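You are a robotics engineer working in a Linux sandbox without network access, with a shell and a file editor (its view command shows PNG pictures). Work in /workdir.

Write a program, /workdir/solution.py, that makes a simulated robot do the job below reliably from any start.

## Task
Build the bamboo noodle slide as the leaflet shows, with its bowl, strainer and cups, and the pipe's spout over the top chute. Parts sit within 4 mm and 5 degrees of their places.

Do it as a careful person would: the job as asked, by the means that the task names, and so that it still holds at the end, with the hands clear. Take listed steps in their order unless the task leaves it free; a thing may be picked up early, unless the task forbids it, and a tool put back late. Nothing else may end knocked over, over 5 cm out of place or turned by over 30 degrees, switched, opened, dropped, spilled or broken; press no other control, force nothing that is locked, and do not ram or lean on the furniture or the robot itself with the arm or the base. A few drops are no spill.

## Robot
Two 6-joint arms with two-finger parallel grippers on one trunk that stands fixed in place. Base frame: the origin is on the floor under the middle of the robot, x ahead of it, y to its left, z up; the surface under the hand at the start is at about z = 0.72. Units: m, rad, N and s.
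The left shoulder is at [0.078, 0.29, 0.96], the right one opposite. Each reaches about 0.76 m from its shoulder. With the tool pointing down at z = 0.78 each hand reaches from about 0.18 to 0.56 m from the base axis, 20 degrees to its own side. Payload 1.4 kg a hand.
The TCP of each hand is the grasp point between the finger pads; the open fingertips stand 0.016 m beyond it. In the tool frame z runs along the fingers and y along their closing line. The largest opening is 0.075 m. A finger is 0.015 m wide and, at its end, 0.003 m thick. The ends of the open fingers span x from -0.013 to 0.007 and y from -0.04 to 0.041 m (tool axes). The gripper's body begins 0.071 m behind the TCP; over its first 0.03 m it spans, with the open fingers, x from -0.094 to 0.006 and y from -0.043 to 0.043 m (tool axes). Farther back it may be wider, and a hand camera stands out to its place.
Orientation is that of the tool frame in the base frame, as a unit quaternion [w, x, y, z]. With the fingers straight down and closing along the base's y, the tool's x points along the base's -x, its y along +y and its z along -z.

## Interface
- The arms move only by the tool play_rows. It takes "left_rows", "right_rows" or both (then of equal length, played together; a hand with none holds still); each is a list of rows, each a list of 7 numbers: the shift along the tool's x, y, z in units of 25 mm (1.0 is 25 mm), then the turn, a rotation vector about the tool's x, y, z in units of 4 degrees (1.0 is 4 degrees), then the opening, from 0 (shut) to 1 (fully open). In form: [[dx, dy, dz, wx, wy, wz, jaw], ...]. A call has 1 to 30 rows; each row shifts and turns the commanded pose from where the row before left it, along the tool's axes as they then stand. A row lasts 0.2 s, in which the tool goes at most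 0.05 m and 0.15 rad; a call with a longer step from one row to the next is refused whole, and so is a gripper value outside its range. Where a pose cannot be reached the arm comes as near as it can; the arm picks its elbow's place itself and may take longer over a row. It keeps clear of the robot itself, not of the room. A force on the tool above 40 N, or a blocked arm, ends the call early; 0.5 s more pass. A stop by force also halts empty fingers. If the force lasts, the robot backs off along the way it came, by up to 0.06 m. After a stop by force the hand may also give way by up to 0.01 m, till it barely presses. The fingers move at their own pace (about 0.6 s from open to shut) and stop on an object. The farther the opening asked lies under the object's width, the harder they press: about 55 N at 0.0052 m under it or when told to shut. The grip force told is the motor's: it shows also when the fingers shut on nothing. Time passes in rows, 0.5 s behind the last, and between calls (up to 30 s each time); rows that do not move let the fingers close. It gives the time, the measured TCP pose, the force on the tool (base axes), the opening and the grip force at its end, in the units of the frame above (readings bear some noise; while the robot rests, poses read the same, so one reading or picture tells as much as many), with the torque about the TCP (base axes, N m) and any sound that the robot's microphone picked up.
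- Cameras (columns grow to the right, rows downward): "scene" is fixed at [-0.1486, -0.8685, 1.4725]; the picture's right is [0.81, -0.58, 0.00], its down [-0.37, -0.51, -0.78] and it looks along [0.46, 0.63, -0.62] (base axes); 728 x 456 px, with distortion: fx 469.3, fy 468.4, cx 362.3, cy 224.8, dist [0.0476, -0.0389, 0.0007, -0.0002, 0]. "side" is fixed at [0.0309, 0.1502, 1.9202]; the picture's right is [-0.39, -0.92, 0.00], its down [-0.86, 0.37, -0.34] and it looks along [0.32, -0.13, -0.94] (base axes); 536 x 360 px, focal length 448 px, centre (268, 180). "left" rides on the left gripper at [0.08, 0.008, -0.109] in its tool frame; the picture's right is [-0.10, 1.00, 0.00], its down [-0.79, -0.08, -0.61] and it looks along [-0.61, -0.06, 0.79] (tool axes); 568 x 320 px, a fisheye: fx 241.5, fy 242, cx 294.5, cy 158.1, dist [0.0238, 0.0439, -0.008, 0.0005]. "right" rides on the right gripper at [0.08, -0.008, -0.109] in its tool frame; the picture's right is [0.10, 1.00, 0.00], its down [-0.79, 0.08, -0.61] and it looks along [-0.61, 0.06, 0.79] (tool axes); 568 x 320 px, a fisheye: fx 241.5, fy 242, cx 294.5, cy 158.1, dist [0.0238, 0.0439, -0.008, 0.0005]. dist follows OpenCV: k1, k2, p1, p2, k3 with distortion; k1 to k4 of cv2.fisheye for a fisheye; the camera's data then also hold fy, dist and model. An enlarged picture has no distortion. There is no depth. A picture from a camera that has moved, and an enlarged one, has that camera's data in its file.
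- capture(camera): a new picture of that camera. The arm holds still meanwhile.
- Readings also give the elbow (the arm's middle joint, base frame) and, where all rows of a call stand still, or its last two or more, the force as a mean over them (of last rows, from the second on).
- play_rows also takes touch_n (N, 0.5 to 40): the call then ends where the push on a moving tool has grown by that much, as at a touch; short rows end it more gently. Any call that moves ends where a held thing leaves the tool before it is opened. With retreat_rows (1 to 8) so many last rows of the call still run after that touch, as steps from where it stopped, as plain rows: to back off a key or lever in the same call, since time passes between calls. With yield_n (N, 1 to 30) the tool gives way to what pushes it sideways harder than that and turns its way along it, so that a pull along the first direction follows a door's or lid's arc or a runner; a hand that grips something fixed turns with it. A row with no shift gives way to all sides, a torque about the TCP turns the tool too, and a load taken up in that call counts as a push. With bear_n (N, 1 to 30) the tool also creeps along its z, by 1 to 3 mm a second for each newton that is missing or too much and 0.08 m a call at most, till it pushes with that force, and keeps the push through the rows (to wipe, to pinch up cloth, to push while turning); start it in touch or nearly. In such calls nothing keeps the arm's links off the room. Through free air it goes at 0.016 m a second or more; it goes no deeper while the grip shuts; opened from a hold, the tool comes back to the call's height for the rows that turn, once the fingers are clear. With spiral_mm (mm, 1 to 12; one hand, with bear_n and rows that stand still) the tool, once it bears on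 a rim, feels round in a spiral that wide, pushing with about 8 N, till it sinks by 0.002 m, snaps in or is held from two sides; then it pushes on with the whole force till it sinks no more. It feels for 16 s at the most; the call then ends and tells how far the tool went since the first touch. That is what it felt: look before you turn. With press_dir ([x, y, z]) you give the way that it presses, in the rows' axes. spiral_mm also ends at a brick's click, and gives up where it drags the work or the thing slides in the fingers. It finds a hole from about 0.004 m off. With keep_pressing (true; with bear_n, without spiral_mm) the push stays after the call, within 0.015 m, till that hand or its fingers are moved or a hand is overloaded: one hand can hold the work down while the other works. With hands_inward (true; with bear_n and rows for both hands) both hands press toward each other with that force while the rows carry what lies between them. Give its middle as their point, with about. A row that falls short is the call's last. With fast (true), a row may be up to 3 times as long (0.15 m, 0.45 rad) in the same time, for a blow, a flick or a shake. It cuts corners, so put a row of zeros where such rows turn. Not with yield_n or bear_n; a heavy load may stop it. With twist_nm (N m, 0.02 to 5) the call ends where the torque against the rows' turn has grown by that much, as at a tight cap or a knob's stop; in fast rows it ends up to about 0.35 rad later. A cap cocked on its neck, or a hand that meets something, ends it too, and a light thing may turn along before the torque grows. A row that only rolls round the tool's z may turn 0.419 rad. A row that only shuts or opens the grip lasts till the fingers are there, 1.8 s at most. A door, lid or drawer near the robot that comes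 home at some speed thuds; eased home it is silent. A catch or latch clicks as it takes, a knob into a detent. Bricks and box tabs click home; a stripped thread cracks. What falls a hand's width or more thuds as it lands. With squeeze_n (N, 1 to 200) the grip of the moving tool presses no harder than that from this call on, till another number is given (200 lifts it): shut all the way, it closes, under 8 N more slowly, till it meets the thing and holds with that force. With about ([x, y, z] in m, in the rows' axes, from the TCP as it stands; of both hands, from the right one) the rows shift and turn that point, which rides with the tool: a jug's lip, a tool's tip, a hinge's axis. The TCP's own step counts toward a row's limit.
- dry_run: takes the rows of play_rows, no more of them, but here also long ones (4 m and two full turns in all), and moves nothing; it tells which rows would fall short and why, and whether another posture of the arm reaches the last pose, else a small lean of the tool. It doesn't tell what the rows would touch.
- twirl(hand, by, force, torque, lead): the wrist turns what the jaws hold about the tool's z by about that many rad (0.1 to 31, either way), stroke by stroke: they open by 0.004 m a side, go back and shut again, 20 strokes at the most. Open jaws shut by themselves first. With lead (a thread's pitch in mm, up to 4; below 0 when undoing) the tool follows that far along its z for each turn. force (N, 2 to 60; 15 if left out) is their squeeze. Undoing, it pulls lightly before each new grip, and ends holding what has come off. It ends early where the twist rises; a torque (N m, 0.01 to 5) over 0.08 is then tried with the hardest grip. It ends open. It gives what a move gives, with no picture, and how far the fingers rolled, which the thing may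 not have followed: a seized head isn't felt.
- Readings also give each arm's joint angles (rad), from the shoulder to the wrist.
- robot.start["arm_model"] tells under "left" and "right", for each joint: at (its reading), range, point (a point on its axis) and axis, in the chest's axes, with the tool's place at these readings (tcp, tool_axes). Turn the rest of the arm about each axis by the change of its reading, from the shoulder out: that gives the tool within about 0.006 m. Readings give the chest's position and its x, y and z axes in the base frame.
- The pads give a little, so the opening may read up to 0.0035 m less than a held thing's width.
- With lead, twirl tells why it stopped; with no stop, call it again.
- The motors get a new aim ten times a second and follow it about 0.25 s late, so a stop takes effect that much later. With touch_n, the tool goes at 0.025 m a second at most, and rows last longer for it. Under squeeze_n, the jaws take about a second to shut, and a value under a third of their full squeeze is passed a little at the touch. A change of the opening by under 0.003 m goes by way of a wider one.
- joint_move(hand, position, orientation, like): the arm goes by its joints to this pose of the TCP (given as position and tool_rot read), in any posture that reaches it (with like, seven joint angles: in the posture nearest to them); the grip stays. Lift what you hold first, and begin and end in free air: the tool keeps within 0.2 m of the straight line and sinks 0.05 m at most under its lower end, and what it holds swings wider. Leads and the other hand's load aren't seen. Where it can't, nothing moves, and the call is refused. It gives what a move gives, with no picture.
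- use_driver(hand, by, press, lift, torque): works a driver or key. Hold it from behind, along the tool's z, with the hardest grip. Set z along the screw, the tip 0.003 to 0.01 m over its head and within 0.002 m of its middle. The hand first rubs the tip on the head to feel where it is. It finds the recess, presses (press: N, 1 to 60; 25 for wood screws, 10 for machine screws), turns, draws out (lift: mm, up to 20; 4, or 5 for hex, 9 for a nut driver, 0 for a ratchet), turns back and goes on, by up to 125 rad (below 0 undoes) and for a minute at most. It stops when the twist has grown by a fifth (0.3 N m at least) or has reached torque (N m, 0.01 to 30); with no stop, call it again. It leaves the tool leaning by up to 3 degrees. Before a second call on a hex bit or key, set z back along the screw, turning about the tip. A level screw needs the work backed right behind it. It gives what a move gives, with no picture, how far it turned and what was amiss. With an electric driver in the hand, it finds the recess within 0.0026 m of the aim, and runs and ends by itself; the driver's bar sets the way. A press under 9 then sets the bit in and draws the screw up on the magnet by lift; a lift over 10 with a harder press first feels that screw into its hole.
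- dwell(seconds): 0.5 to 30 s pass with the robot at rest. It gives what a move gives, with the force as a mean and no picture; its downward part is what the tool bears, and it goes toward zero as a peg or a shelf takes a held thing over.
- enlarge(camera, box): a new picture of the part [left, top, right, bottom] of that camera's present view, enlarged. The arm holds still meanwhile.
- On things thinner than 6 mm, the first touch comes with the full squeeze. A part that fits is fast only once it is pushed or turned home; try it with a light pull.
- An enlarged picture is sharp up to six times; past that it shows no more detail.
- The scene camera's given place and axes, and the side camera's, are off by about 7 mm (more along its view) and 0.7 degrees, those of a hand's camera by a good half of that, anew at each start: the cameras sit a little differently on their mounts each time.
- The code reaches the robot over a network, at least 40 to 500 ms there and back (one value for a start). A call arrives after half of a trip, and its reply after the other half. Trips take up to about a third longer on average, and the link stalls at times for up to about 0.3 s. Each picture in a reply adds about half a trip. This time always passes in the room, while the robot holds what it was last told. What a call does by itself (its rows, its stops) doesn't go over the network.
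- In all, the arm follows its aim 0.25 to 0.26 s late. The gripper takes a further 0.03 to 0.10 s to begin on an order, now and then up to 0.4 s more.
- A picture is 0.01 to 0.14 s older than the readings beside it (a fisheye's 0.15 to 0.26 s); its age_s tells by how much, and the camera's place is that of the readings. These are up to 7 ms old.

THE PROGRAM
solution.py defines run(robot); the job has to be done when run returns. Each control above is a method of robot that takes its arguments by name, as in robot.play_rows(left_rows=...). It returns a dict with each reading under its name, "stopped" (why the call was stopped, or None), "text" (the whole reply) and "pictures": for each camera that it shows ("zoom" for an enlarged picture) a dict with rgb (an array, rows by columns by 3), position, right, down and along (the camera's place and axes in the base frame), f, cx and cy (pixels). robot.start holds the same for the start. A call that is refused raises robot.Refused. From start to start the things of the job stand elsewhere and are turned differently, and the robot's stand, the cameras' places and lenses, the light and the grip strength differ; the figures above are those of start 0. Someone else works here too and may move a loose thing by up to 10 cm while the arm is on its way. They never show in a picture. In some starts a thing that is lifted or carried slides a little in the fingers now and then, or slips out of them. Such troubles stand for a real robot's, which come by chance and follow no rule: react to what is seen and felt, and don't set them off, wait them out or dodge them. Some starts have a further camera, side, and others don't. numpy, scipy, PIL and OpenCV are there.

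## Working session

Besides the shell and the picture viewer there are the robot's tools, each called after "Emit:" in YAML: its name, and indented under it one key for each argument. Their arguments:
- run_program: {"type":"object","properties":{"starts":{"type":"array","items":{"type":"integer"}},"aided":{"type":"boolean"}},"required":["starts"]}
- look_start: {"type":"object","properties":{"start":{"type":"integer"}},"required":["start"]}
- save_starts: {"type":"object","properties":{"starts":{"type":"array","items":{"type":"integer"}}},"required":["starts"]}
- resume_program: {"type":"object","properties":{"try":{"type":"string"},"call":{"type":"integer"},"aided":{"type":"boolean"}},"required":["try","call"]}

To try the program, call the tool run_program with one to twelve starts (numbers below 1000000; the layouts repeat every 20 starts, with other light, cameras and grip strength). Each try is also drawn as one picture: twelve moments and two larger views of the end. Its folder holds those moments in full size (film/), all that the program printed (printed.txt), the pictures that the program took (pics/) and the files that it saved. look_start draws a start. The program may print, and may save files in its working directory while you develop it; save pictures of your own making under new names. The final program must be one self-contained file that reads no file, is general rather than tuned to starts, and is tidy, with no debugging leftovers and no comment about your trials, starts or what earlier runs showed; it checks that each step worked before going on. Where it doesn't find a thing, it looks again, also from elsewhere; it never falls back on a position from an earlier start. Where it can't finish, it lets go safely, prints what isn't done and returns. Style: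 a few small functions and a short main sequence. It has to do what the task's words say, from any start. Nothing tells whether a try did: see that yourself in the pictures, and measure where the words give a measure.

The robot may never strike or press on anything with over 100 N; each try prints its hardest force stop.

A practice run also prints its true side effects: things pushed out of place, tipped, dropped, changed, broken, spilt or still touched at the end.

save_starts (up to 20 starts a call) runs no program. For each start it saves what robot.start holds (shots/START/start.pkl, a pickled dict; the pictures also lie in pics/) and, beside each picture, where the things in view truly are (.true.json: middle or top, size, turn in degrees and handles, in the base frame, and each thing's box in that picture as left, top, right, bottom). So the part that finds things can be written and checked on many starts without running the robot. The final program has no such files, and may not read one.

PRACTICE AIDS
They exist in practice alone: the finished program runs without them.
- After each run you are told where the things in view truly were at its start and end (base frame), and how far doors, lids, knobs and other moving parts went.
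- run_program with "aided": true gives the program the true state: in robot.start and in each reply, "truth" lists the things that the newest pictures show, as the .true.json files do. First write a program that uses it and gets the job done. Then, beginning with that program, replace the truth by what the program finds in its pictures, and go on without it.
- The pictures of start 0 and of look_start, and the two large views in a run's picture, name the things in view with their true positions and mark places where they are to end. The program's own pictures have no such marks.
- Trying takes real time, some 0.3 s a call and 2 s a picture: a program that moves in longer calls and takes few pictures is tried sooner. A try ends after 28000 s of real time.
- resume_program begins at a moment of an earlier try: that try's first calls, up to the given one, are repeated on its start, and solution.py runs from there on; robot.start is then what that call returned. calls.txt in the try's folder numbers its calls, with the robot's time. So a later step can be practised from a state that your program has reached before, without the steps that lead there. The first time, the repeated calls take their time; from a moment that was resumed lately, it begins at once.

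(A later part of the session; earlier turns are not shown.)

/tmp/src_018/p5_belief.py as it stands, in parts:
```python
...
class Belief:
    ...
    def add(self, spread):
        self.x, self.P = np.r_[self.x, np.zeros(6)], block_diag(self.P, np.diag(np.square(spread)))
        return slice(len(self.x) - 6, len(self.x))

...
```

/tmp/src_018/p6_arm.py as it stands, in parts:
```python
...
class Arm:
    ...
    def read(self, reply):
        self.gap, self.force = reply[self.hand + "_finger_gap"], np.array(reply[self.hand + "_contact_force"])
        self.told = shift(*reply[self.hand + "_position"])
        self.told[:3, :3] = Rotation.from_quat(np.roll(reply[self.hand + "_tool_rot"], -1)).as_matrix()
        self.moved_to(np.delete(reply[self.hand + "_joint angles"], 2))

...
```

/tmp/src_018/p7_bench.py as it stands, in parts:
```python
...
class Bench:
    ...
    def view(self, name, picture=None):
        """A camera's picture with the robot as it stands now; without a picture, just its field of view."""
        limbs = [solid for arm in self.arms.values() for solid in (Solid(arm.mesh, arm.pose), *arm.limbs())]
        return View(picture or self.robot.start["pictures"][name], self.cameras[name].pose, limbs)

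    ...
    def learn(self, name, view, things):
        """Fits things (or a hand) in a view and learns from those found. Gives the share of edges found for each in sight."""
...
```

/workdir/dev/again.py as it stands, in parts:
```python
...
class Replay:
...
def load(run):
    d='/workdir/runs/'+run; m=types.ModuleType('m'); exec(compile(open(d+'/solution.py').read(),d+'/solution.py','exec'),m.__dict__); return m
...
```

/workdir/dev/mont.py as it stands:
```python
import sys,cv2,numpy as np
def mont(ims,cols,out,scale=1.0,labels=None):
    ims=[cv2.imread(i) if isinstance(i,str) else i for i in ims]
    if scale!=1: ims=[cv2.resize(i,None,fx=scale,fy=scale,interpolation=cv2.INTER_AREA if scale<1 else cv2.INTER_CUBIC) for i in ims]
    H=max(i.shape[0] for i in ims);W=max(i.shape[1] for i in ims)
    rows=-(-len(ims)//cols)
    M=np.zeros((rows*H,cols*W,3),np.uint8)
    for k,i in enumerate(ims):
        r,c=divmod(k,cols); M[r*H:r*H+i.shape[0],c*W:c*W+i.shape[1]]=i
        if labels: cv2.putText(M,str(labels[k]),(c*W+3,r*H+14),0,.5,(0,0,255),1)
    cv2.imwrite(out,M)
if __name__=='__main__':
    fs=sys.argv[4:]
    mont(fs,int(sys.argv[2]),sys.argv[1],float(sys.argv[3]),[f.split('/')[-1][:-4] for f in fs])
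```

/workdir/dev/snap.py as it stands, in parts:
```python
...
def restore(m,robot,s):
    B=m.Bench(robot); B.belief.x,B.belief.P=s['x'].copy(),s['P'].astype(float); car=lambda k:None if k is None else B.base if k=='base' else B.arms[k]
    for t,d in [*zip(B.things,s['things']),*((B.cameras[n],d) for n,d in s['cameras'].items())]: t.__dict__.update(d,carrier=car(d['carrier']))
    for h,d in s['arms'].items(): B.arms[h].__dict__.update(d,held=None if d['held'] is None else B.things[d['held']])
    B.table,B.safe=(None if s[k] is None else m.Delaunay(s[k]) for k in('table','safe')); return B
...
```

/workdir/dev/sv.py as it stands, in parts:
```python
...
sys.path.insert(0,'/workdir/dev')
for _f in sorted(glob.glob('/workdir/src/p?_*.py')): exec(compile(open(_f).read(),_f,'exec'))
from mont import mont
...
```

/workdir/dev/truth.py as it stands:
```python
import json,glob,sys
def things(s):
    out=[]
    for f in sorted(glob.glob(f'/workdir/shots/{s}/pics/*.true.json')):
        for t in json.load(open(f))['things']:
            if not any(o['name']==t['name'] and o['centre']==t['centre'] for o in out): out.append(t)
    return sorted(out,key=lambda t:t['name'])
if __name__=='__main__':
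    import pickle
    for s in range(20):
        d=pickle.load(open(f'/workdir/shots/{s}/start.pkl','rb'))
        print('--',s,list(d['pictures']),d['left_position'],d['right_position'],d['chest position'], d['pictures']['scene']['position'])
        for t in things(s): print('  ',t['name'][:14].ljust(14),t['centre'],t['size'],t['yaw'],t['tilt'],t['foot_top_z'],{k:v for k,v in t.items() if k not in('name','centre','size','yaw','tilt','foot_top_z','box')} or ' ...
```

```bash
cd /workdir; cat src/pa_survey.py src/pb_plan.py
```

```text
# ---------------------------------------------------------------- taking stock

def viewpoint(bench, arm, points, worth, floor, taken=()):
    """Joint angles from which the hand's camera shows the most of some points, unlike those already taken."""
    q = bench.dice.uniform((-0.9, -0.5, 0.7, -0.1, 0.9, -1.9), (1.3, 1.1, 2.2, 0.9, 2.25, 1.9), (2500, 6))
    q[:, 3] = np.pi - q[:, 1:4].sum(1)
    q = q[arm.slack(q) > 0.08]
    field = bench.view(arm.hand)
    field.blockers = [Solid(arm.mesh, arm.pose), arm.limbs()[-1]]
    sketch, cameras = Sketch(field, []), arm.base() @ forward(arm.hand, q) @ inv(arm.pose) @ field.pose
    seen = apply(inv(cameras), points)
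    pixels = field.pixels(seen)
    shown = (field.shows(pixels, 20) & (sketch.face_at(pixels) < 0)) * np.minimum(0.3 / norm(seen, axis=-1), 1)
    score = shown @ worth / worth.sum()
    for other in taken:
        score *= np.minimum(norm((q - other) * [1.5, 1.5, 1.5, 1, 1, 0.5], axis=1), 1.2)
    order = np.argsort(-score)[:400]
    order = order[Room(bench, floor=floor).clearance(arm, q[order], arm.gap).min(1) > 0.03]
    if not len(order):
        raise Setback(f"the {arm.hand} arm has no free place to look from")
    return q[order[0]], shown[order[0]]


def find_base(bench, name, view):
    """Looks for the base in one camera's view."""
    for _, pose in candidates(bench, [Scan(view)], "base"):
        bench.base.put(pose, spread_of(25, 0, 0, 4))
        if bench.learn(name, view, [bench.base]).get(bench.base, 0) > FOUND:
            bench.base.lost = False
            return


def glance(bench):
    """A view from each camera, fitted to the base, which is sought first if it is not where it was."""
    views = {name: bench.picture(name) for name in (*bench.fixed, *bench.arms)}
    for hand, arm in bench.arms.items():
        bench.learn(hand, views[hand], [arm])
    bench.base.lost = bench.base.lost or evidence(views.values(), bench.base, bench.known()[1:]) < GONE
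    for name, view in views.items():
        if bench.base.lost:
            find_base(bench, name, view)
    for name, view in views.items():
        bench.learn(name, view, bench.known("base"))
    return list(views.values())


def survey(bench):
    """Shows the table to each hand's camera from a few places, which also tells the arms' errors."""
    views, cells = [], table_grid(0.05, ((0.2, -0.7), (0.72, 0.56)))
    points = np.r_[cells, cloud_of(bench.known("base"), 0.06)]
    worth = np.r_[np.ones(len(cells)), np.full(len(points) - len(cells), 0.8)]
    for hand, arm in bench.arms.items():
        taken = [PARKED]
        for _ in range(4):
            q, shown = viewpoint(bench, arm, points, worth, ABOVE_ALL, taken)
            travel(bench, arm, q, ABOVE_ALL)
            views.append(bench.picture(hand))
            if bench.base.lost:
                find_base(bench, hand, views[-1])
            else:
                bench.learn(hand, views[-1], [bench.base])
            taken.append(q)
            worth[:len(cells)] *= 1 - 0.9 * shown[:len(cells)]
        park(bench, arm, ABOVE_ALL)
    return views


def missing(bench, views, thing):
    """Whether neither the views nor close-ups show a part where it was. Out of sight, it stays as it was thought to be."""
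    share = evidence(views, thing, [other for other in bench.known() if other is not thing])
    if share < 0.4: note("stock", thing, share)
    if np.isnan(share) or share > (FOUND if thing.lost else GONE):
        return thing.lost and np.isnan(share)
    share = close_evidence(bench, thing)
    note("closer", thing, share)
    return not share > FOUND


def take_stock(bench, covered=()):
    """Makes sure of where everything is. What is missing is sought from here, then with the arms parked, then from all round."""
    for effort in range(2 if bench.table is None else 0, 4):
        for arm in bench.arms.values() if effort else ():
            park(bench, arm, ABOVE_ALL)
        views = glance(bench)
        if effort > 1:
            views += survey(bench)
        if bench.base.lost:
            continue
        bench.table = bench.table or table_top([Scan(view) for view in views])
        for thing in bench.things:
            if thing.kind in WIDTHS and thing not in covered and (thing.carrier or not thing.lost):
                thing.lost = missing(bench, views, thing)
        for thing in bench.things:
            if thing.lost and (effort or (thing.kind in WIDTHS and not thing.carrier)):
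                seek(bench, views, thing)
                note("sought", effort, thing, thing.lost or thing.pose[:3, 3])
        points = cloud_of(bench.known(), 0.015)
        bench.safe = bench.safe or Delaunay(points[points[:, 2] < TABLE + 0.008, :2])
        if not any(thing.lost for thing in bench.things if thing.kind in WIDTHS or effort == 2):
            return
    if bench.base.lost:
        raise Setback("the base is not in sight")


# ---------------------------------------------------------------- choosing a hand and a grasp

WIDTHS = {"cup": 0.052, "bowl": 0.005, "strainer": 0.010, "chute": 0.046, "wall": 0.006, **dict.fromkeys(LENGTHS, 0.024)}
OPENINGS = {hold: max(width + 0.015, 0.024) for hold, width in WIDTHS.items()}
# Ranges of where along a part it is pinched and how deep between the pads (mm), and of the tool's tilt and roll (degrees).
PINCHES = {"cup": [(47, 47), (-3, -3), (-60, 30), (0, 0)], "bowl": [(35, 35), (3, 3), (-60, 30), (-8, -8)],
           "strainer": [(30, 30), (8, 10.5), (-60, 30), (-4, -4)], "chute": [(-100, 60), (1, 1), (-60, 30), (-19, 19)],
           "wall": [(-90, 50), (0, 0), (-55, 40), (22, 36)],
           **{kind: [(max(top - 110, 32), top - 7), (2, 12), (-90, 45), (0, 0)] for kind, top in LENGTHS.items()}}
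LYING_PINCHES = {**PINCHES, "cup": [(25, 47), (-3, 6), (-110, 110), (0, 0)],
                 **{kind: [(12, top - 7), (6, 14), (-110, 110), (0, 0)] for kind, top in LENGTHS.items()}}
WALLS = {"bowl": 45.3, "strainer": 44.8}
BACK_OFF, LIFT = 0.065, 0.04
SPINS = turn(2, np.arange(24) * np.pi / 12)
# Costs of moves.
EASY, FAIR, HARD, HOPELESS = 2.2, 6, 10, 25
Move = collections.namedtuple("Move", "cost arm thing hold grasp goal")


def cheapest(moves):
    return min(moves, key=lambda move: move.cost, default=Move(np.inf, *[None] * 5))


def hands_and_holds(bench, thing):
    """A part is held in the way of its kind. A chute may also be pinched by one wall, and a fallen one only so."""
    holds = [thing.kind] if thing.kind != "chute" else ["wall"] if lies(thing.pose) else ["chute", "wall"]
    return itertools.product(bench.arms.values(), holds)


@functools.cache
def surface_of(kind):
    return tree_of(MESHES[kind].cloud(0.002))


def pinches(kind, hold, poses, shares):
    """Tool frames in a part's frame, each from five numbers between 0 and 1, and how awkward each is."""
    low, high = np.transpose((LYING_PINCHES if lies(poses).all() else PINCHES)[hold])
    place, depth, tilt, roll = (low + shares[:, :4] * (high - low)).T
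    yaw = np.pi * (np.round(shares[:, 4] * 3) if kind in ("chute", *WALLS) else 2 * shares[:, 4])
    costs = (tilt / 110) ** 2 + np.maximum(depth - 4, 0) / 12 + (kind == "chute") * ((place + 20) / 70) ** 2
    if hold == "wall":
        # The inner finger lies along a chord of the trough, from the rim to the fingertip.
        side, chord = np.where(shares[:, 4] < 0.5, -1, 1), np.radians(roll)
        point = CHUTE_AXIS @ shift(place / 1000) @ turn(0, -side * chord) @ shift(0, side * (0.0115 + 0.0095 * np.cos(chord)))
        depth = 16 - 19 * np.sin(chord)
        costs += 1 + ((roll - 27) / 12) ** 2
    elif hold == "chute":
        # From the side, the fingers have to reach past the far rim, and to meet that first.
        point = CHUTE_AXIS @ shift(place / 1000) @ turn(0, np.radians(roll)) @ shift(0, -roll * np.abs(roll) / 460e3, -np.abs(roll) / 4.4e3)
        costs += (roll / 18) ** 2
    else:
        point = shift(0, WALLS.get(kind, 0) / 1000, place / 1000) @ turn(0, np.radians(roll))
    frames = point @ turn(2, yaw) @ turn(0, np.pi) @ turn(1, np.radians(tilt)) @ shift(0.002 - depth / 5000, 0, -depth / 1000)
    balls = np.concatenate([hand_balls(round(OPENINGS[hold] * 1000)), *(balls for link, balls in LIMB_BALLS if link == 5)])
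    gaps = surface_of(kind).query(apply(frames, balls[:, :3]), distance_upper_bound=0.045)[0] - balls[:, 3]
    clear = (gaps > 0.003 + 0.04 * norm(balls[:, :3], axis=1)).all(1)
    if kind == "pipe":
        shut = hand_balls(round(WIDTHS[kind] * 1000))
        clear &= (surface_of("spout").query(apply(frames, shut[:, :3]), distance_upper_bound=0.045)[0] > shut[:, 3] + 0.006).all(1)
    return frames, np.where(clear, costs, np.inf)


def rate(room, arm, hold, poses, grasps):
    """For each pose of a part and each grasp: the cost of coming in, holding and lifting, and the tool's frame."""
    tools = poses[:, None, None] @ (SPINS if hold in ROUND else SPINS[:1])[:, None] @ grasps
    q = arm.solve(np.array([tools @ shift(z=-BACK_OFF), tools @ shift(z=-0.4 * BACK_OFF), tools, shift(z=LIFT) @ tools]))
    slack, costs = arm.slack(q).min(0), np.full(tools.shape[:3], np.inf)
    q = q[:, slack > 0.01]
    comfort = np.concatenate([room.comfort(arm, q[:3], OPENINGS[hold]), room.comfort(arm, q[2:], WIDTHS[hold])]).min(0)
    costs[slack > 0.01] = np.maximum(comfort, 0.25) ** -2 + 60 * np.maximum(0.25 - comfort, 0)
    costs += (0.12 / np.clip(slack, 0.01, 0.4)) ** 2
    return costs.min(1), np.take_along_axis(tools, costs.argmin(1)[:, None, :, None, None], 1)[:, 0]


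def good_grasps(bench, room, arm, kind, hold, poses, many):
    """Unlike grasps that suit a part at all these poses, and their costs: drawn by chance, then bettered step by step."""
    def judged(shares):
        frames, costs = pinches(kind, hold, poses, shares)
        clear = np.isfinite(costs)
        rated, tools = rate(room, arm, hold, poses, frames[clear])
        frames[clear], costs[clear] = inv(poses[0]) @ tools[0], costs[clear] + rated.sum(0)
        return frames, costs

    count = 48 if many else 12
    drawn = 4 * count if kind in ROUND else 1500
    shares = np.clip(bench.dice.uniform(-0.1, 1.1, (drawn, 5)), 0, 1)
    frames, costs = judged(shares)
    keep = np.argsort(costs * bench.dice.uniform(1, count / 8, drawn))[:count]
    for size in 0.12, 0.08, 0.05, 0.03:
        if EASY < costs[keep].min() < np.inf:
            steps = bench.dice.normal(0, size, (drawn // 6 // count + 3, count, 5))
            shares = np.clip([shares[keep], *(shares[keep] + steps)], 0, 1).reshape(-1, 5)
            frames, costs = judged(shares)
            keep = costs.reshape(-1, count).argmin(0) * count + np.arange(count)
    keep = keep[costs[keep] <= max(costs[keep].min(), HOPELESS)]
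    return frames[keep], costs[keep]


def free_spots(bench, room, thing):
    """Poses on open parts of the table: upright, and lying too for a thing that lies."""
    spots = []
    for way in resting_ways(thing.kind)[:None if lies(thing.pose) else 1]:
        places = bench.dice.uniform(bench.safe.min_bound, bench.safe.max_bound, (3000, 2))
        poses = shift(*places.T, TABLE) @ turn(2, bench.dice.uniform(0, 2 * np.pi, 3000)) @ way
        points = apply(poses, thing.mesh.cloud(0.025))
        inside = (bench.safe.find_simplex(points[..., :2]) >= 0) | (points[..., 2] > TABLE + 0.02)
        poses, points = poses[inside.all(1)], points[inside.all(1)]
        spots += list(poses[room.free(points).min(1) > 0.035][:40 if thing.kind in ROUND else 400])
    return np.reshape(spots, (-1, 4, 4))


def wariness(bench, arm, thing, count):
    """Extra costs for some grasps of a thing with which this hand has failed, so that it is tried in another way."""
    return bench.mishaps[arm, thing] * bench.dice.uniform(1, 1.6, count)


def legs(bench, room, thing, pose, spots):
    """For each spot, the easiest move of a thing between a pose and that spot."""
    moves, many = [], lies(thing.pose) or thing.kind not in ROUND
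    for arm, hold in hands_and_holds(bench, thing):
        grasps, costs = good_grasps(bench, room, arm, thing.kind, hold, pose[None], many)
        totals = rate(room, arm, hold, spots, grasps)[0] + costs + wariness(bench, arm, thing, len(costs))
        moves.append([Move(total.min(), arm, thing, hold, grasps[total.argmin()], spot) for total, spot in zip(totals, spots)])
    return [cheapest(options) for options in zip(*moves)]


def direct_move(bench, thing, goal):
    room, moves = Room(bench, [thing]), []
    for arm, hold in hands_and_holds(bench, thing):
        grasps, costs = good_grasps(bench, room, arm, thing.kind, hold, np.array([thing.pose, goal]), lies(thing.pose))
        costs += wariness(bench, arm, thing, len(costs))
        moves += [Move(cost, arm, thing, hold, grasp, None) for grasp, cost in zip(grasps, costs)]
    return cheapest(moves)


def staging_move(bench, thing, goal):
    """The easiest move of a thing to a spot from which it can go on to its goal, or else to one that both hands reach well.

    Its cost is that of the moves that follow too."""
    room, moves = Room(bench, [thing]), []
    spots = free_spots(bench, room, thing)
    for first, second in zip(*(legs(bench, room, thing, pose, spots) for pose in (thing.pose, goal))):
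        before, after = (norm(pose[:2, 3] - (0.3, 0)) for pose in (thing.pose, first.goal))
        moves.append(first._replace(cost=first.cost + 2 + min(second.cost, FAIR + 20 * after if after < before - 0.1 else np.inf)))
    return cheapest(moves)


def taking_cost(bench, thing, without=()):
    room = Room(bench, [thing, *without])
    return min(good_grasps(bench, room, arm, thing.kind, hold, thing.pose[None], True)[1].min()
               for arm, hold in hands_and_holds(bench, thing))


def clearing_move(bench, thing, loose):
    """A move that takes a loose neighbour out of the way, if such make a thing hard to take."""
    def distance(pose):
        return norm(pose[..., :2, 3] - thing.pose[:2, 3], axis=-1)

    near = [other for other in loose if 0 < distance(other.pose) < 0.15]
    if taking_cost(bench, thing) < max(FAIR, taking_cost(bench, thing, near) + 2):
        return None
    for other in sorted(near, key=lambda other: min(taking_cost(bench, thing, [other]), HOPELESS) + 20 * distance(other.pose)):
        room = Room(bench, [other])
        spots = free_spots(bench, room, other)
        move = cheapest(legs(bench, room, other, other.pose, spots[distance(spots) > 0.17]))
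        if move.cost < FAIR:
            return move


def best_move(bench, things, goal, loose):
    """The next move towards getting one of some things to a goal: straight there, to a spot, or of a thing that is in the way."""
    move = cheapest(direct_move(bench, thing, goal) for thing in things)
    if move.cost > FAIR:
        move = cheapest([move, *(staging_move(bench, thing, goal) for thing in things)])
    if move.cost > HARD:
        move = next(filter(None, (clearing_move(bench, thing, loose) for thing in things)), move)
    return move
```

```bash
cd /workdir; cat src/pc_hand.py src/pd_job.py; cat dev/rec.py dev/build.sh
```

```text
# ---------------------------------------------------------------- picking and placing

# How far a part sinks into its seat from where it may first touch it, and how far aside it may then be.
DEPTHS = {"cup": 0.005, "bowl": 0.005, "strainer": 0.008, "chute": 0.0115, **dict.fromkeys(LENGTHS, 0.016)}
AIMS = {"cup": 0.0014, "bowl": 0.0012, "strainer": 0.0015, "chute": 0.002, **dict.fromkeys(LENGTHS, 0.002)}
# How much farther the hand is sent, to press it home; the strainer is let go just above the bowl's rim.
PRESSES = {"cup": 0.002, "bowl": 0.002, "strainer": -0.002, "chute": 0.003, **dict.fromkeys(LENGTHS, 0.003)}
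IN_HAND = {hold: np.r_[np.full(3, 0.002), np.radians([5, 4, 8] if width < 0.02 else [2, 4, 3])] for hold, width in WIDTHS.items()}
NUDGE = spread_of(1, 0, 0, 0.25)
EMPTY = 0.0015


def misfit(thing, goal):
    """A thing's shift and turn from a goal; a round thing's turn about its own axis does not count."""
    off = inv(goal) @ thing.pose
    return unframe(off @ turn(2, -yaw_of(off)) if thing.kind in ROUND else off)


def aside(thing, goal):
    """How far a thing's feet are beside their places."""
    feet = np.outer(CHUTE_FEET if thing.kind == "chute" else [0], X) / 1000
    return norm((apply(thing.pose, feet) - apply(goal, feet))[:, :2], axis=1).max()


def sits(thing, goal, high=0.003):
    """Whether a thing is in its place, and all the way down."""
    off, points = misfit(thing, goal), thing.mesh.cloud(0.01)
    return aside(thing, goal) < 0.004 and norm(off[3:]) < np.radians(3.5) and (apply(frame(off), points) - points)[:, 2].max() < high


def look(bench, arm, thing, landmarks=(), sure=lambda: True):
    """Learns from the hand's camera, and from others unless that makes sure. Gives whether the thing and a landmark show."""
    def shown(shares):
        return shares[thing] > FOUND and max((shares[landmark] for landmark in landmarks), default=1) > FOUND

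    things = [*landmarks, thing]
    shares = bench.study({arm.hand: bench.picture(arm.hand)}, things)
    if not (shown(shares) and sure()):
        closer = bench.study(bench.close_ups(thing, arm.hand), things)
        shares = {one: max(shares[one], closer[one]) for one in things}
    if thing.kind == "pipe":
        find_spout(bench, thing)
    return shown(shares)


def sight(bench, arm, thing):
    """Finds a part that is to be taken in the hand's camera, where it was or close by."""
    view = bench.picture(arm.hand)
    for spread in np.zeros(6), spread_of(10, 0, 0, 5):
        thing.loosen(spread)
        if bench.learn(arm.hand, view, [thing]).get(thing, 0) > FOUND:
            return thing.kind == "pipe" and find_spout(bench, thing)
    thing.lost = True
    raise Setback(f"the {thing.kind} is not where it was")


def ways_held(bench, arm):
    """How the part may sit in the tool's frame, and how unlikely that is: as before, as taken, slid down, or otherwise."""
    held, spread = inv(arm.pose) @ arm.held.pose, IN_HAND[arm.hold]
    yield held, 0
    yield arm.taken @ turn(2, yaw_of(inv(arm.taken) @ held) * (arm.held.kind in ROUND)), 0
    for way in 0.008, 0.016, 0.024:
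        yield shift(*-way * arm.pose[2, :3] * [1, 0, 1]) @ held, 0.04
    for slide in bench.dice.normal(0, [2, 1, 2, 1, 2.5, 1], (30, 6)):
        yield frame(slide * spread) @ held, 0.03 + 0.012 * norm(slide)


def find_in_hand(bench, arm, landmarks=()):
    """Finds how the part sits between the fingers, where it may have slid."""
    thing, tries = arm.held, []
    views = {arm.hand: bench.picture(arm.hand), **bench.close_ups(thing, arm.hand)}
    shares = bench.study(views, landmarks) if landmarks else {}
    before = inv(arm.pose) @ thing.pose
    for held, doubt in ways_held(bench, arm):
        with bench.belief.supposing():
            thing.put(arm.pose @ held, IN_HAND[arm.hold], arm)
            found = [share for name, view in views.items() for share in bench.learn(name, view, [thing]).values()]
        tries.append((np.mean(found or 0) - doubt, held))
        if len(tries) >= 5 and max(score for score, _ in tries) > max(0.6 - 0.02 * len(tries), 0.38):
            break
    thing.put(arm.pose @ max(tries, key=lambda one: one[0])[1], IN_HAND[arm.hold], arm)
    note("in hand", thing, len(views), len(tries), *(round(t[0], 2) for t in tries[:5]), max(t[0] for t in tries))
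    if min(bench.study(views, [thing])[thing], max(shares.values(), default=1)) <= FOUND:
        raise Setback(f"the {thing.kind} or the base does not show where it should be")
    note("slid", unframe(inv(arm.pose) @ thing.pose @ inv(before)))
    if thing.kind == "pipe":
        find_spout(bench, thing)


def pick(bench, arm, thing, hold, grasp):
    arm.reset(arm.command)
    arm.hold = hold
    arm.opening, width = OPENINGS[arm.hold], WIDTHS[arm.hold]
    travel(bench, arm, arm.solve(thing.pose @ grasp @ shift(z=-BACK_OFF)))
    for tries in range(4):
        sight(bench, arm, thing)
        near = thing.pose @ grasp @ shift(z=-0.028)
        if tries == 3 or (tries and norm((inv(near) @ arm.pose)[:2, 3]) < 0.003):
            break
        arm.run_up(near, -near[:3, 2])
    arm.glide(thing.pose @ grasp)
    note("at grasp", unframe(inv(thing.pose @ grasp) @ arm.pose))
    arm.grip(0)
    if not 0.75 * width - 0.002 < arm.gap < width + 0.007:
        thing.lost = True
        raise Setback(f"the {thing.kind} was not caught")
    arm.held, arm.origin, arm.taken = thing, thing.pose, inv(arm.pose) @ thing.pose
    thing.put(thing.pose, IN_HAND[arm.hold], arm)
    note("gap", arm.gap)
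    arm.glide(shift(z=LIFT) @ arm.pose, 0.005)
    find_in_hand(bench, arm)


def tool_for(arm, goal, height):
    """The tool's frame that has the held part this high over a goal."""
    return shift(z=height) @ goal @ inv(arm.held.pose) @ arm.pose


def carry(bench, arm, goals):
    """Takes the held part over the easiest of some goals, and gives that one. A round part's frame is turned to match it."""
    thing, grasp = arm.held, inv(arm.held.pose) @ arm.pose
    costs, tools = rate(Room(bench), arm, arm.hold, shift(z=0.006) @ goals, grasp[None])
    if not (costs < 2 * HOPELESS).any():
        raise Setback(f"the {thing.kind} sits badly in the hand")
    goal, tool = goals[costs.argmin()], tools[costs.argmin(), 0]
    thing.offset = thing.offset @ turn(2, -yaw_of(inv(goal) @ tool @ inv(grasp)))
    travel(bench, arm, arm.solve(tool_for(arm, goal, LIFT)))
    return goal


def withdraw(arm, opening):
    arm.grip(opening)
    poses = arm.pose @ shift(z=np.linspace(0, -BACK_OFF, 9))
    arm.glide(poses[np.cumprod(arm.slack(arm.solve(poses[1:])) > -0.02).sum()], 0.008)


def release(arm, goal, carrier=None):
    thing, arm.held = arm.held, None
    thing.put(goal @ turn(2, yaw_of(inv(goal) @ thing.pose)), spread_of(2, 2, 2, 2), carrier)
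    withdraw(arm, OPENINGS[arm.hold])


def set_down(bench, arm, goals):
    """Puts the held part on the table, to be taken anew."""
    thing, goal = arm.held, carry(bench, arm, goals)
    with contextlib.suppress(Setback):
        find_in_hand(bench, arm)
    arm.run_up(tool_for(arm, goal, 0.014), Z)
    look(bench, arm, thing)
    arm.glide(tool_for(arm, goal, -0.003), 0.003)
    note("set", thing, misfit(thing, goal), arm.force)
    if thing.pose[2, 3] > goal[2, 3] + 0.008:
        raise Setback(f"the {thing.kind} does not come down to the table")
    release(arm, goal)
    if not look(bench, arm, thing):
        thing.lost = True
        raise Setback(f"the {thing.kind} did not stay where it was put")
    note("released", thing, misfit(thing, goal))


def aim(bench, arm, seat):
    """Holds the part just over its seat, by what the cameras show. Gives the shift that makes up for the arm's steady error."""
    thing, trim, sag = arm.held, np.eye(4), 0
    for tries in range(6):
        height = DEPTHS[seat.kind] + (0.008 if tries else 0.011)
        arm.run_up(tool_for(arm, seat.pose @ trim, height + sag), Z)
        if not look(bench, arm, thing, bench.landmarks()):
            find_in_hand(bench, arm, bench.landmarks())
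        off = misfit(thing, seat.pose)
        note("ran up", thing, off, trim[:2, 3] * 1e3)
        trim[:2, 3], sag = np.clip(trim[:2, 3] - 0.4 * off[:2], -0.003, 0.003), np.clip(sag + 0.7 * (height - off[2]), 0, 0.008)
        if aside(thing, seat.pose) < AIMS[seat.kind] * (1 + tries / 6) and norm(off[3:]) < np.radians(1.5):
            break
    return trim


def stir(arm, goal, height):
    """Works a part that has caught on an edge into its seat: presses it down lightly and leads it round in circles."""
    angles, radii = np.arange(30) * np.pi / 4, 0.007 * np.sin(np.linspace(0.2, np.pi, 30))
    arm.follow(arm.reach(shift(radii * np.cos(angles), radii * np.sin(angles)) @ tool_for(arm, goal, height)), press=1.5)


def lower(bench, arm, seat, trim):
    """Sinks the part into its seat. Gives whether it is home."""
    thing, depth, press = arm.held, DEPTHS[seat.kind], PRESSES[seat.kind]

    def home():
        return sits(thing, seat.pose, 0.003 + max(-2 * press, 0))

    first = max(depth - 0.008, -press) if press > 0 else -press
    arm.glide(tool_for(arm, seat.pose @ trim, first), 0.0025)
    note("lowered", thing, misfit(thing, seat.pose), arm.force)
    if press > 0 and misfit(thing, seat.pose)[2] > max(first + 0.003, 0.002):
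        stir(arm, seat.pose, depth - 0.003)
        note("stirred", thing, misfit(thing, seat.pose), arm.force)
    if misfit(thing, seat.pose)[2] > max(-press, 0) + 0.001:
        arm.glide(tool_for(arm, seat.pose, -press), 0.003)
        note("pressed", thing, misfit(thing, seat.pose), arm.force)
    thing.loosen(IN_HAND[arm.hold] / 2)
    bench.base.loosen(NUDGE)
    look(bench, arm, thing, bench.landmarks(), sure=home)
    note("seen down", thing, misfit(thing, seat.pose))
    return home()


def insert(bench, arm, seat):
    """Puts the held part into its seat."""
    thing = arm.held
    carry(bench, arm, seat.pose[None])
    for _ in range(4):
        arm.reset(arm.command)
        bench.base.loosen(NUDGE)
        find_in_hand(bench, arm, bench.landmarks())
        if lower(bench, arm, seat, aim(bench, arm, seat)):
            break
        arm.glide(shift(z=DEPTHS[seat.kind] + 0.018 - misfit(thing, seat.pose)[2]) @ arm.pose, 0.004)
    else:
        raise Setback(f"the {seat.kind} does not go into its seat")
    release(arm, seat.pose, bench.base)
    if not look(bench, arm, thing, bench.landmarks(), sure=lambda: sits(thing, seat.pose, 0.002)) or not sits(thing, seat.pose):
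        raise Setback(f"the {seat.kind} does not sit right")
    note("released", thing, misfit(thing, seat.pose))
    seat.checked = True
    if seat.kind in LENGTHS:
        thing.put(seat.pose @ turn(2, yaw_of(inv(seat.pose) @ thing.pose)), spread_of(0.3, 0.2, 0.2, 1), bench.base)


# ---------------------------------------------------------------- the job

class Seat:
    """Where a part belongs on the base; the cover is the seat of what rests on that part."""

    def __init__(self, bench, kind, name, offset, cover=None):
        self.bench, self.kind, self.name, self.offset, self.cover = bench, kind, name, offset, cover
        self.checked = False

    @property
    def pose(self):
        return self.bench.base.pose @ self.offset

    @property
    def thing(self):
        """The part that is in the seat, or nearly."""
        return next((thing for thing in self.bench.known(self.kind) if norm(misfit(thing, self.pose)[:3]) < 0.03), None)

    @property
    def filled(self):
        """Once a part has been checked from close by, later views from afar are allowed more error."""
        return not self.bench.base.lost and self.thing is not None and sits(self.thing, self.pose, 0.005 if self.checked else 0.003)

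    @property
    def covered(self):
        return self.cover is not None and self.cover.filled


def leaflet_steps(bench):
    """The seats, in the leaflet's order."""
    deck = DECKS["base"][2]
    bowl = spot(RINGS["bowl"][0], deck)
    strainer = Seat(bench, "strainer", "the strainer", bowl @ shift(z=STRAINER_SEAT))
    seats = [Seat(bench, "cup", "a cup", spot(xy, deck)) for xy in RINGS["cup"]]
    seats += [Seat(bench, "bowl", "the bowl", bowl, strainer), strainer]
    for colour in "red", "yellow", "blue":
        a, b = np.array(SOCKETS[colour])
        offset = spot((a + b) / 2, deck + LENGTHS[colour]) @ turn(2, np.arctan2(*(b - a)[::-1])) @ spot((-np.mean(CHUTE_FEET), 0))
        chute = Seat(bench, "chute", f"the chute on the {colour} posts", offset)
        seats += [*(Seat(bench, colour, f"a {colour} post", spot(xy, deck), chute) for xy in (a, b)), chute]
    return [*seats, Seat(bench, "pipe", "the pipe", spot(SOCKETS["pipe"][0], deck))]


def fill(bench, seats, seat):
    """Takes a part to a seat, or makes a move that prepares for it."""
    placed = [other.thing for other in seats]
    loose = [thing for thing in bench.known() if thing.kind in WIDTHS and thing not in placed]
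    things = [seat.thing] if seat.thing else [thing for thing in loose if thing.kind == seat.kind]
    move = best_move(bench, things, shift(z=max(-2 * PRESSES[seat.kind], 0)) @ seat.pose, loose)
    if move.cost > HOPELESS:
        raise Setback(f"no hand can bring {seat.name}")
    note("move", move.thing, move.arm.hand, move.cost, move.hold, unframe(move.grasp), move.goal is None)
    for arm in bench.arms.values():
        if arm is not move.arm:
            park(bench, arm)
    try:
        pick(bench, move.arm, move.thing, move.hold, move.grasp)
        if move.goal is None:
            insert(bench, move.arm, seat)
        else:
            set_down(bench, move.arm, move.goal[None])
    except Setback:
        bench.mishaps[move.arm, move.thing] += not move.thing.lost
        raise


def empty_hands(bench):
    """Sets down what a hand still holds, and takes note of what it has lost."""
    for arm in bench.arms.values():
        thing = arm.held
        if thing and arm.opening == 0:
            arm.grip(0)
        if thing and arm.gap > EMPTY:
            with contextlib.suppress(Setback):
                arm.glide(shift(z=0.025) @ arm.pose, 0.004)
            spots = free_spots(bench, Room(bench), thing)
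            try:
                set_down(bench, arm, spots)
            finally:
                if arm.held:
                    set_down(bench, arm, arm.origin[None])
        elif thing:
            arm.held, thing.lost = None, True
            thing.put(arm.origin, ROUGH)
        if arm.opening == 0:
            withdraw(arm, min(arm.gap + 0.018, FULL_GAP))


def check_spout(bench, pipe):
    """Measures the turn of the pipe in its seat, from closer by if need be. If the spout is not there, it is sought all round."""
    if find_spout(bench, pipe):
        return
    for arm in bench.arms.values():
        spout = apply(pipe.pose, MESHES["spout"].cloud(0.02))
        travel(bench, arm, viewpoint(bench, arm, spout, np.ones(len(spout)), ABOVE_ALL)[0], ABOVE_ALL)
        found = find_spout(bench, pipe)
        if not found:
            pipe.put(with_spout_found(bench, [bench.picture(arm.hand)], pipe.pose), NUDGE, bench.base)
            found = find_spout(bench, pipe)
        park(bench, arm, ABOVE_ALL)
        if found:
            return
    raise Setback("the spout's turn cannot be seen")


def inspect(bench, seats):
    """Looks the finished slide over, with the hands clear of it."""
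    for arm in bench.arms.values():
        park(bench, arm)
    points, pipe = cloud_of([seat.thing for seat in seats], 0.03)[1:], seats[-1].thing
    things = {seat: seat.thing for seat in seats if not seat.covered}
    for thing in things.values():
        thing.loosen(spread_of(1, 1, 0.7, 0.7))
    views = {name: bench.picture(name, points) for name in bench.cameras}
    bench.study(views, [*bench.landmarks(), *(thing for thing in things.values() if thing is not pipe)])
    for seat, thing in things.items():
        if not seat.filled:
            thing.loosen(spread_of(2, 2, 1.5, 1.5))
            bench.study(bench.close_ups(thing), [bench.base, thing])
        thing.lost = missing(bench, views.values(), thing)
    check_spout(bench, pipe)
    for seat, thing in things.items():
        note("final", thing, thing.lost, misfit(thing, seat.pose))
        if not seat.filled:
            raise Setback(f"{seat.name} is out of place")


def build(bench, seats):
    """Takes stock and works on the first seat that is not filled, again and again, till all are or one will not be."""
    moves, setbacks, seat = collections.Counter(), collections.Counter(), None
    while moves[seat] < 16 and setbacks[seat] < 6:
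        try:
            empty_hands(bench)
            take_stock(bench, [seat.thing for seat in seats if seat.covered])
            seat = next((seat for seat in seats if not seat.filled), None)
            if seat is None:
                return inspect(bench, seats)
            moves[seat] += 1
            fill(bench, seats, seat)
        except Setback as reason:
            print("Setback:", reason)
            note("SETBACK", reason)
            setbacks[seat] += 1


def main(robot):
    bench = Bench(robot)
    seats = leaflet_steps(bench)
    with contextlib.suppress(Setback):
        for arm in bench.arms.values():
            arm.travel([arm.joints() - [0, 0.25, 0, 0, 0, 0], PARKED])
    build(bench, seats)
    with contextlib.suppress(Setback):
        empty_hands(bench)
        for arm in bench.arms.values():
            park(bench, arm)
    missing = [seat.name for seat in seats if not seat.filled]
    print("Not in place: " + ", ".join(missing) if missing else "The slide is built.")




import pickle, time, traceback
class Recorder:
    def __init__(self, robot): self.robot, self.start, self.Refused, self.log = robot, robot.start, robot.Refused, [('start', {}, robot.start)]
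    def __getattr__(self, name):
        def call(**k):
            try: r = getattr(self.robot, name)(**k)
            except self.Refused as e: self.log.append((name, k, str(e))); raise
            self.log.append((name, k, r)); return r
        return call
NOTES, REC = [], []
def _show(a):
    if isinstance(a, Thing): return a.kind
    if isinstance(a, np.ndarray) and a.dtype == complex: return str(a.real.round().astype(int))
    if isinstance(a, np.ndarray) and a.shape == (6,): return '[%.1f %.1f %.1f | %.1f %.1f %.1f]' % (*(a[:3] * 1e3), *np.degrees(a[3:]))
    if isinstance(a, np.ndarray): return str(a.round(3 if abs(a).max() < 1 else 1))
    return '%.3g' % a if isinstance(a, (float, np.floating)) else str(a)
def note(*a):
    log = REC[0].log if REC else []
    NOTES.append('%d %.0fs ' % (len(log) - 1, next((r['time'] for _, _, r in log[::-1] if isinstance(r, dict) and 'time' in r), 0)) + ' '.join(map(_show, a)))
_learn = Bench.learn
def _traced(self, name, view, things):
    shares = _learn(self, name, view, things)
    note('   see', name, *('%s %.2f' % (getattr(t, 'kind', 'hand'), v) for t, v in shares.items()))
    return shares
Bench.learn = _traced
def run(robot):
    rec = Recorder(robot); REC[:] = [rec]; NOTES.clear()
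    import os; open('t0.txt','w').write(os.getcwd())
    try: main(rec)
    except Exception: note(traceback.format_exc()); print(traceback.format_exc()[-400:])
    finally: pickle.dump(rec.log, open('log.pkl', 'wb')); open('notes.txt', 'w').write('\n'.join(NOTES) + '\n')
#!/bin/bash
cd /workdir; export LC_ALL=C; cat src/p?_*.py "$@" > solution.py; python -c "import solution" && wc -l solution.py
```

```bash
cd /workdir/dev; cat > ed.py <<'E'
def _p(f): return '/workdir/src/'+f+('' if f.endswith('.py') else '.py')
def sub(f,a,b):
    p=_p(f); s=open(p).read(); assert s.count(a)==1,(f,a,s.count(a)); open(p,'w').write(s.replace(a,b))
def between(f,a,b,new):
    p=_p(f); s=open(p).read(); assert s.count(a)==1,(f,a,s.count(a)); i=s.index(a); j=s.index(b,i+1) if b else len(s); open(p,'w').write(s[:i]+new+s[j:])
E
diff -r /tmp/src_018 ../src && echo same; PYTHONPATH=. python e1.py; diff -r /tmp/src_018 ../src | grep -c '^[<>]'; cat t16.py; cat t17.py; cat again.py; ls /tmp/snap
```

```text
same
59
from fake import *
def note(*a): pass
def setup(n):
    r=Fake(n); b=Bench(r)
    for k,T in r.parts: t=next(t for t in b.things if t.lost and t.kind==k); t.put(T,np.zeros(6)); t.lost=False
    b.base=b.known('base')[0]; P=cloud_of(b.known(),.015); b.safe=Delaunay(P[P[:,2]<TABLE+.008,:2]); return b
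if __name__=='__main__':
  for n in map(int,sys.argv[1:]):
    b=setup(n); seats=leaflet_steps(b); out=[]; t=time.time()
    for s in seats:
        for _ in range(7):
            placed=[o.thing for o in seats]; loose=[th for th in b.known() if th.kind in WIDTHS and th not in placed]; ths=[th for th in loose if th.kind==s.kind]; t0=time.time()
            m=best_move(b,ths,shift(z=max(-2*PRESSES[s.kind],0))@s.pose,loose)
            if m.cost>HOPELESS: out.append('%s:FAIL%.0f'%(s.kind,m.cost)); m=Move(0,None,ths[0],None,None,None); break
            out.append('%s:%s%.1f%s%s'%(m.hold[:3],m.arm.hand[0],m.cost,'' if m.goal is None else '>' if m.goal[2,2]>.5 else '_','(%.0fs)'%(time.time()-t0) if time.time()-t0>5 else ''))
            if m.goal is None: break
            m.thing.put(m.goal,np.zeros(6))
        m.thing.put(s.pose,np.zeros(6))
    print(n,'%.0fs'%(time.time()-t),*out,flush=True)
from fake import *
for f in ('m_full.py','rec.py'):
    if os.path.exists(f): exec(compile(open(f).read(),f,'exec'),sys.modules['sv'].__dict__)
import sv
for n in map(int,sys.argv[1:]):
    os.makedirs(f'/tmp/f{n}',exist_ok=True); os.chdir(f'/tmp/f{n}')
    r=Fake(n); t=time.time(); sv.run(r); os.remove('log.pkl'); B=inv(dict(r.parts)['base'])
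    print(n,'sim %.0f calls %d pics %d wall %.0f'%(r.time,r.calls,r.pics,time.time()-t),[e for e in r.events if e[0]=='TOUCH'],flush=True)
"""again(run, n): replays a run with its own solution.py up to (not incl.) call n; gives module, bench, frames' locals, log."""
import pickle, sys, types, numpy as np, cv2, time
from mont import mont
np.set_printoptions(precision=4,suppress=True,linewidth=190)
class Replay:
    class Refused(Exception): pass
    def __init__(s,d,n): s.log=pickle.load(open(d+'/log.pkl','rb')); s.start=s.log[0][2]; s.i=0; s.n=n
    def __getattr__(s,name):
        if name.startswith('__'): raise AttributeError
        def call(**k):
            if s.i+1>=min(s.n,len(s.log)): raise EOFError
            s.i+=1
            n,kk,r=s.log[s.i]; assert n==name,(s.i,n,name)
            if isinstance(r,str): raise s.Refused(r)
            return r
        return call
def load(run):
    d='/workdir/runs/'+run; m=types.ModuleType('m'); exec(compile(open(d+'/solution.py').read(),d+'/solution.py','exec'),m.__dict__); return m
def again(run,n,patch=None):
    m=load(run); r=Replay('/workdir/runs/'+run,n); m.note=lambda *a:None; loc={}
    if patch: patch(m,r)
    try: m.main(r)
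    except EOFError:
        tb=sys.exc_info()[2]
        while tb: loc.update(tb.tb_frame.f_locals); tb=tb.tb_next
    return m,loc.get('bench'),loc,r
def truth(r,i=None):
    for k in range(r.i if i is None else i,-1,-1):
        x=r.log[k][2]
        if isinstance(x,dict) and 'truth' in x: return x['truth']['things'] if isinstance(x['truth'],dict) else x['truth']
def overlay(m,view,solids,k=1,n=None):
    im=cv2.resize(view.picture['rgb'][:,:,::-1],None,fx=k,fy=k,interpolation=cv2.INTER_CUBIC); sk=m.Sketch(view,solids)
    for i in range(n or len(solids)):
        p,_,s=sk.edges(i,3000)
        for u in view.project(m.apply(solids[i].pose,p)): cv2.circle(im,tuple(np.round((u+.5)*k-.5).astype(int)),int(k>=3),(255,0,255),-1)
    return im
015_start20.pkl
015_start21.pkl
015_start26.pkl
015_start27.pkl
015_start28.pkl
015_start38.pkl
015_start54.pkl
017_start102.pkl
017_start107.pkl
017_start111.pkl
017_start112.pkl
017_start113.pkl
017_start115.pkl
017_start117.pkl
017_start118.pkl
018_start202.pkl
018_start209.pkl
018_start211.pkl
018_start214.pkl
```

```bash
cd /workdir/dev; export OMP_NUM_THREADS=1; (python t16.py 0 3 4 8 14 16 18 1 5 15 > /tmp/t16.out 2>&1 &) ; cat snap.py; cat sv.py; grep -n "" ../runs/018_start214/notes.txt | sed -n '/^[0-9]*:22[5-9] /,/^[0-9]*:262 /p' | cut -c1-150 | head -70
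```

```text
"""replays runs and stores every learn(): prior state, so that it can be looked at or refitted -> /tmp/snap/RUN.pkl"""
from again import *
import os,copy
os.makedirs('/tmp/snap',exist_ok=True)
def state(m,bench):
    B=bench
    key=lambda c: None if c is None else c.hand if hasattr(c,'hand') else 'base'
    th=lambda t:dict(lost=t.lost,anchor=t.anchor,offset=getattr(t,'offset',None),carrier=key(t.carrier))
    return copy.deepcopy(dict(x=B.belief.x,P=B.belief.P.astype('f4'),things=[th(t) for t in B.things],cameras={n:th(t) for n,t in B.cameras.items()},
        arms={h:dict(held=None if a.held is None else B.things.index(a.held),**{k:getattr(a,k) for k in('origin','opening','sense','flank','reading','command','gap','told','force')}) for h,a in B.arms.items()},
        table=B.table and B.table.points,safe=B.safe and B.safe.points))
def restore(m,robot,s):
    B=m.Bench(robot); B.belief.x,B.belief.P=s['x'].copy(),s['P'].astype(float); car=lambda k:None if k is None else B.base if k=='base' else B.arms[k]
    for t,d in [*zip(B.things,s['things']),*((B.cameras[n],d) for n,d in s['cameras'].items())]: t.__dict__.update(d,carrier=car(d['carrier']))
    for h,d in s['arms'].items(): B.arms[h].__dict__.update(d,held=None if d['held'] is None else B.things[d['held']])
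    B.table,B.safe=(None if s[k] is None else m.Delaunay(s[k]) for k in('table','safe')); return B
if __name__=='__main__':
  for run in sys.argv[1:]:
    S=[]
    def patch(m,r):
        learn=m._learn
        def traced(self,name,view,things):
            s=dict(state(m,self),i=r.i,name=name,pic=next(k for k in range(r.i,-1,-1) if isinstance(r.log[k][2],dict) and any(p is view.picture for p in r.log[k][2].get('pictures',{}).values())),which=[self.things.index(t) if t in self.things else t.hand for t in things])
            out=learn(self,name,view,things); s['shares']=[out.get(t) for t in things]; s['after']=[t.pose for t in things]; S.append(s); return out
        m.Bench.learn=traced
    t=time.time()
    try: again(run,99999,patch)
    except AssertionError as e: print('diverged',e)
    pickle.dump(S,open('/tmp/snap/%s.pkl'%run,'wb')); print(run,len(S),S[-1]['i'],time.time()-t,flush=True)
import json,pickle,glob,sys,os,time
sys.path.insert(0,'/workdir/dev')
for _f in sorted(glob.glob('/workdir/src/p?_*.py')): exec(compile(open(_f).read(),_f,'exec'))
from mont import mont
from truth import things
np.set_printoptions(precision=4,suppress=True,linewidth=190)
453:225 488s    see right base 0.54 red 0.70 red 0.77
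454:225 488s released red [0.6 0.8 -0.3 | 0.8 0.0 0.0]
455:229 488s    see left hand 0.71
456:229 488s    see right hand 0.69
457:229 488s    see scene base 0.67
458:229 488s    see side base 0.61
459:229 488s    see left base 0.60
460:229 488s    see right base 0.55
461:229 488s move chute left 1.92 chute [-43.7 0.1 48.3 | 3.6 153.1 10.9] True
462:233 513s    see left chute 0.61
463:235 517s    see left chute 0.06
464:235 517s    see left chute 0.51
465:237 520s    see left chute 0.53
466:238 522s at grasp [2.1 -0.3 0.1 | 0.0 0.1 -0.1]
467:239 524s gap 0.0444
468:243 527s    see left chute 0.43
469:243 527s    see scene chute 0.45
470:243 527s    see side chute 0.05
471:243 527s    see left chute 0.42
472:243 527s    see scene chute 0.46
473:243 527s    see side chute 0.06
474:243 527s    see left chute 0.46
475:243 527s    see scene chute 0.45
476:243 527s    see side chute 0.06
477:243 527s    see left chute 0.28
478:243 527s    see scene chute 0.10
479:243 527s    see side chute 0.05
480:243 527s    see left chute 0.23
481:243 527s    see scene chute 0.13
482:243 527s    see side chute 0.06
483:243 527s    see left chute 0.42
484:243 527s    see scene chute 0.45
485:243 527s    see side chute 0.07
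486:243 527s    see left chute 0.44
487:243 527s    see scene chute 0.46
488:243 527s    see side chute 0.07
489:243 527s    see left chute 0.27
490:243 527s    see scene chute 0.46
491:243 527s    see side chute 0.10
492:243 527s    see left chute 0.37
493:243 527s    see scene chute 0.09
494:243 527s    see side chute 0.12
495:243 527s    see left chute 0.41
496:243 527s    see scene chute 0.45
497:243 527s    see side chute 0.06
498:243 527s    see left chute 0.59
499:243 527s    see scene chute 0.47
500:243 527s    see side chute 0.04
501:243 527s    see left chute 0.35
502:243 527s    see scene chute 0.46
503:243 527s    see side chute 0.06
504:243 527s    see left chute 0.48
505:243 527s    see scene chute 0.47
506:243 527s    see side chute 0.06
507:243 527s    see left chute 0.32
508:243 527s    see scene chute 0.10
509:243 527s    see side chute 0.08
510:243 527s    see left chute 0.27
511:243 527s    see scene chute 0.43
512:243 527s    see side chute 0.10
513:243 527s    see left chute 0.26
514:243 527s    see scene chute 0.44
515:243 527s    see side chute 0.10
516:243 527s    see left chute 0.41
517:243 527s    see scene chute 0.48
518:243 527s    see side chute 0.06
519:243 527s    see left chute 0.31
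520:243 527s    see scene chute 0.44
521:243 527s    see side chute 0.09
522:243 527s    see left chute 0.46
```

```bash
cd /workdir/dev; export OMP_NUM_THREADS=1; cat > t66.py <<'E'
# re-evaluate snapshots with the current source: t66 RUN a b
import sv, sys, pickle, numpy as np, types
from snap import restore
from again import Replay
run=sys.argv[1]; a,b=map(int,sys.argv[2:4]); sv.note=lambda *a:None
S=pickle.load(open('/tmp/snap/%s.pkl'%run,'rb')); r=Replay('/workdir/runs/'+run,99999)
seen=set()
for s in S:
    if a<=s['i']<=b:
        key=(s['i'],s['name'],tuple(s['which']))
        if len(sys.argv)>4 and key in seen: continue
        seen.add(key)
        B=restore(sv,r,s); pic=next(iter(r.log[s['pic']][2]['pictures'].values())); ths=[B.arms[w] if isinstance(w,str) else B.things[w] for w in s['which']]
        out=B.learn(s['name'],B.view(s['name'],pic),ths)
        print(s['i'],s['name'],*('%s %s->%s'%(getattr(t,'kind','hand'),None if o is None else round(o,2),None if out.get(t) is None else round(out.get(t),2)) for t,o in zip(ths,s['shares'])))
E
python t66.py 018_start214 233 237; python t66.py 018_start214 238 275 1; cat /tmp/t16.out
```

```text
233 left chute 0.61->0.21
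235 left chute 0.06->0.06
235 left chute 0.51->0.11
237 left chute 0.53->0.17
243 left chute 0.43->0.12
243 scene chute 0.45->0.17
243 side chute 0.05->0.06
248 left base 0.8->0.8 red None->None red None->None
248 scene base 0.68->0.67 red 0.67->0.67 red 0.7->0.7
248 side base 0.57->0.56 red None->None red None->None
248 left chute 0.43->0.12
248 scene chute 0.46->0.19
248 side chute 0.41->0.43
250 left base 0.77->0.77 red None->None red None->None chute 0.43->0.14
252 left base 0.79->0.79 red None->None red None->None chute 0.46->0.17
255 left base 0.74->0.74 red None->None red None->None chute 0.47->0.2
258 left base 0.8->0.8 red None->None red None->None chute 0.66->0.22
262 left hand 0.76->0.76
262 right hand 0.77->0.78
262 scene base 0.61->0.6
262 side base 0.68->0.68
262 left base 0.79->0.79
262 right base 0.48->0.48
266 right yellow 0.66->0.66
268 right yellow 0.56->0.56
274 right yellow 0.66->0.66
274 scene yellow 0.69->0.69
274 side yellow 0.84->0.84
```

```bash
cd /workdir/dev; export OMP_NUM_THREADS=1; time python t66.py 018_start209 0 9999 1 > /tmp/t66.out; python - <<'E'
import re,collections
n=collections.Counter(); bad=[]
for l in open('/tmp/t66.out'):
    for k,a,b in re.findall(r'(\w+) ([\d.]+)->([\d.]+)',l):
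        a,b=float(a),float(b); n[k]+=a>.35
        if a>.35>=b: bad.append((l.split()[:2],k,a,b))
print(n); [print(*x) for x in bad]
E
cat /tmp/t16.out
```

```text
Counter({'base': 177, 'yellow': 75, 'pipe': 73, 'blue': 66, 'chute': 54, 'red': 48, 'hand': 34, 'cup': 29, 'strainer': 16, 'bowl': 13})
real	0m28.246s
user	0m26.059s
sys	0m1.577s
```

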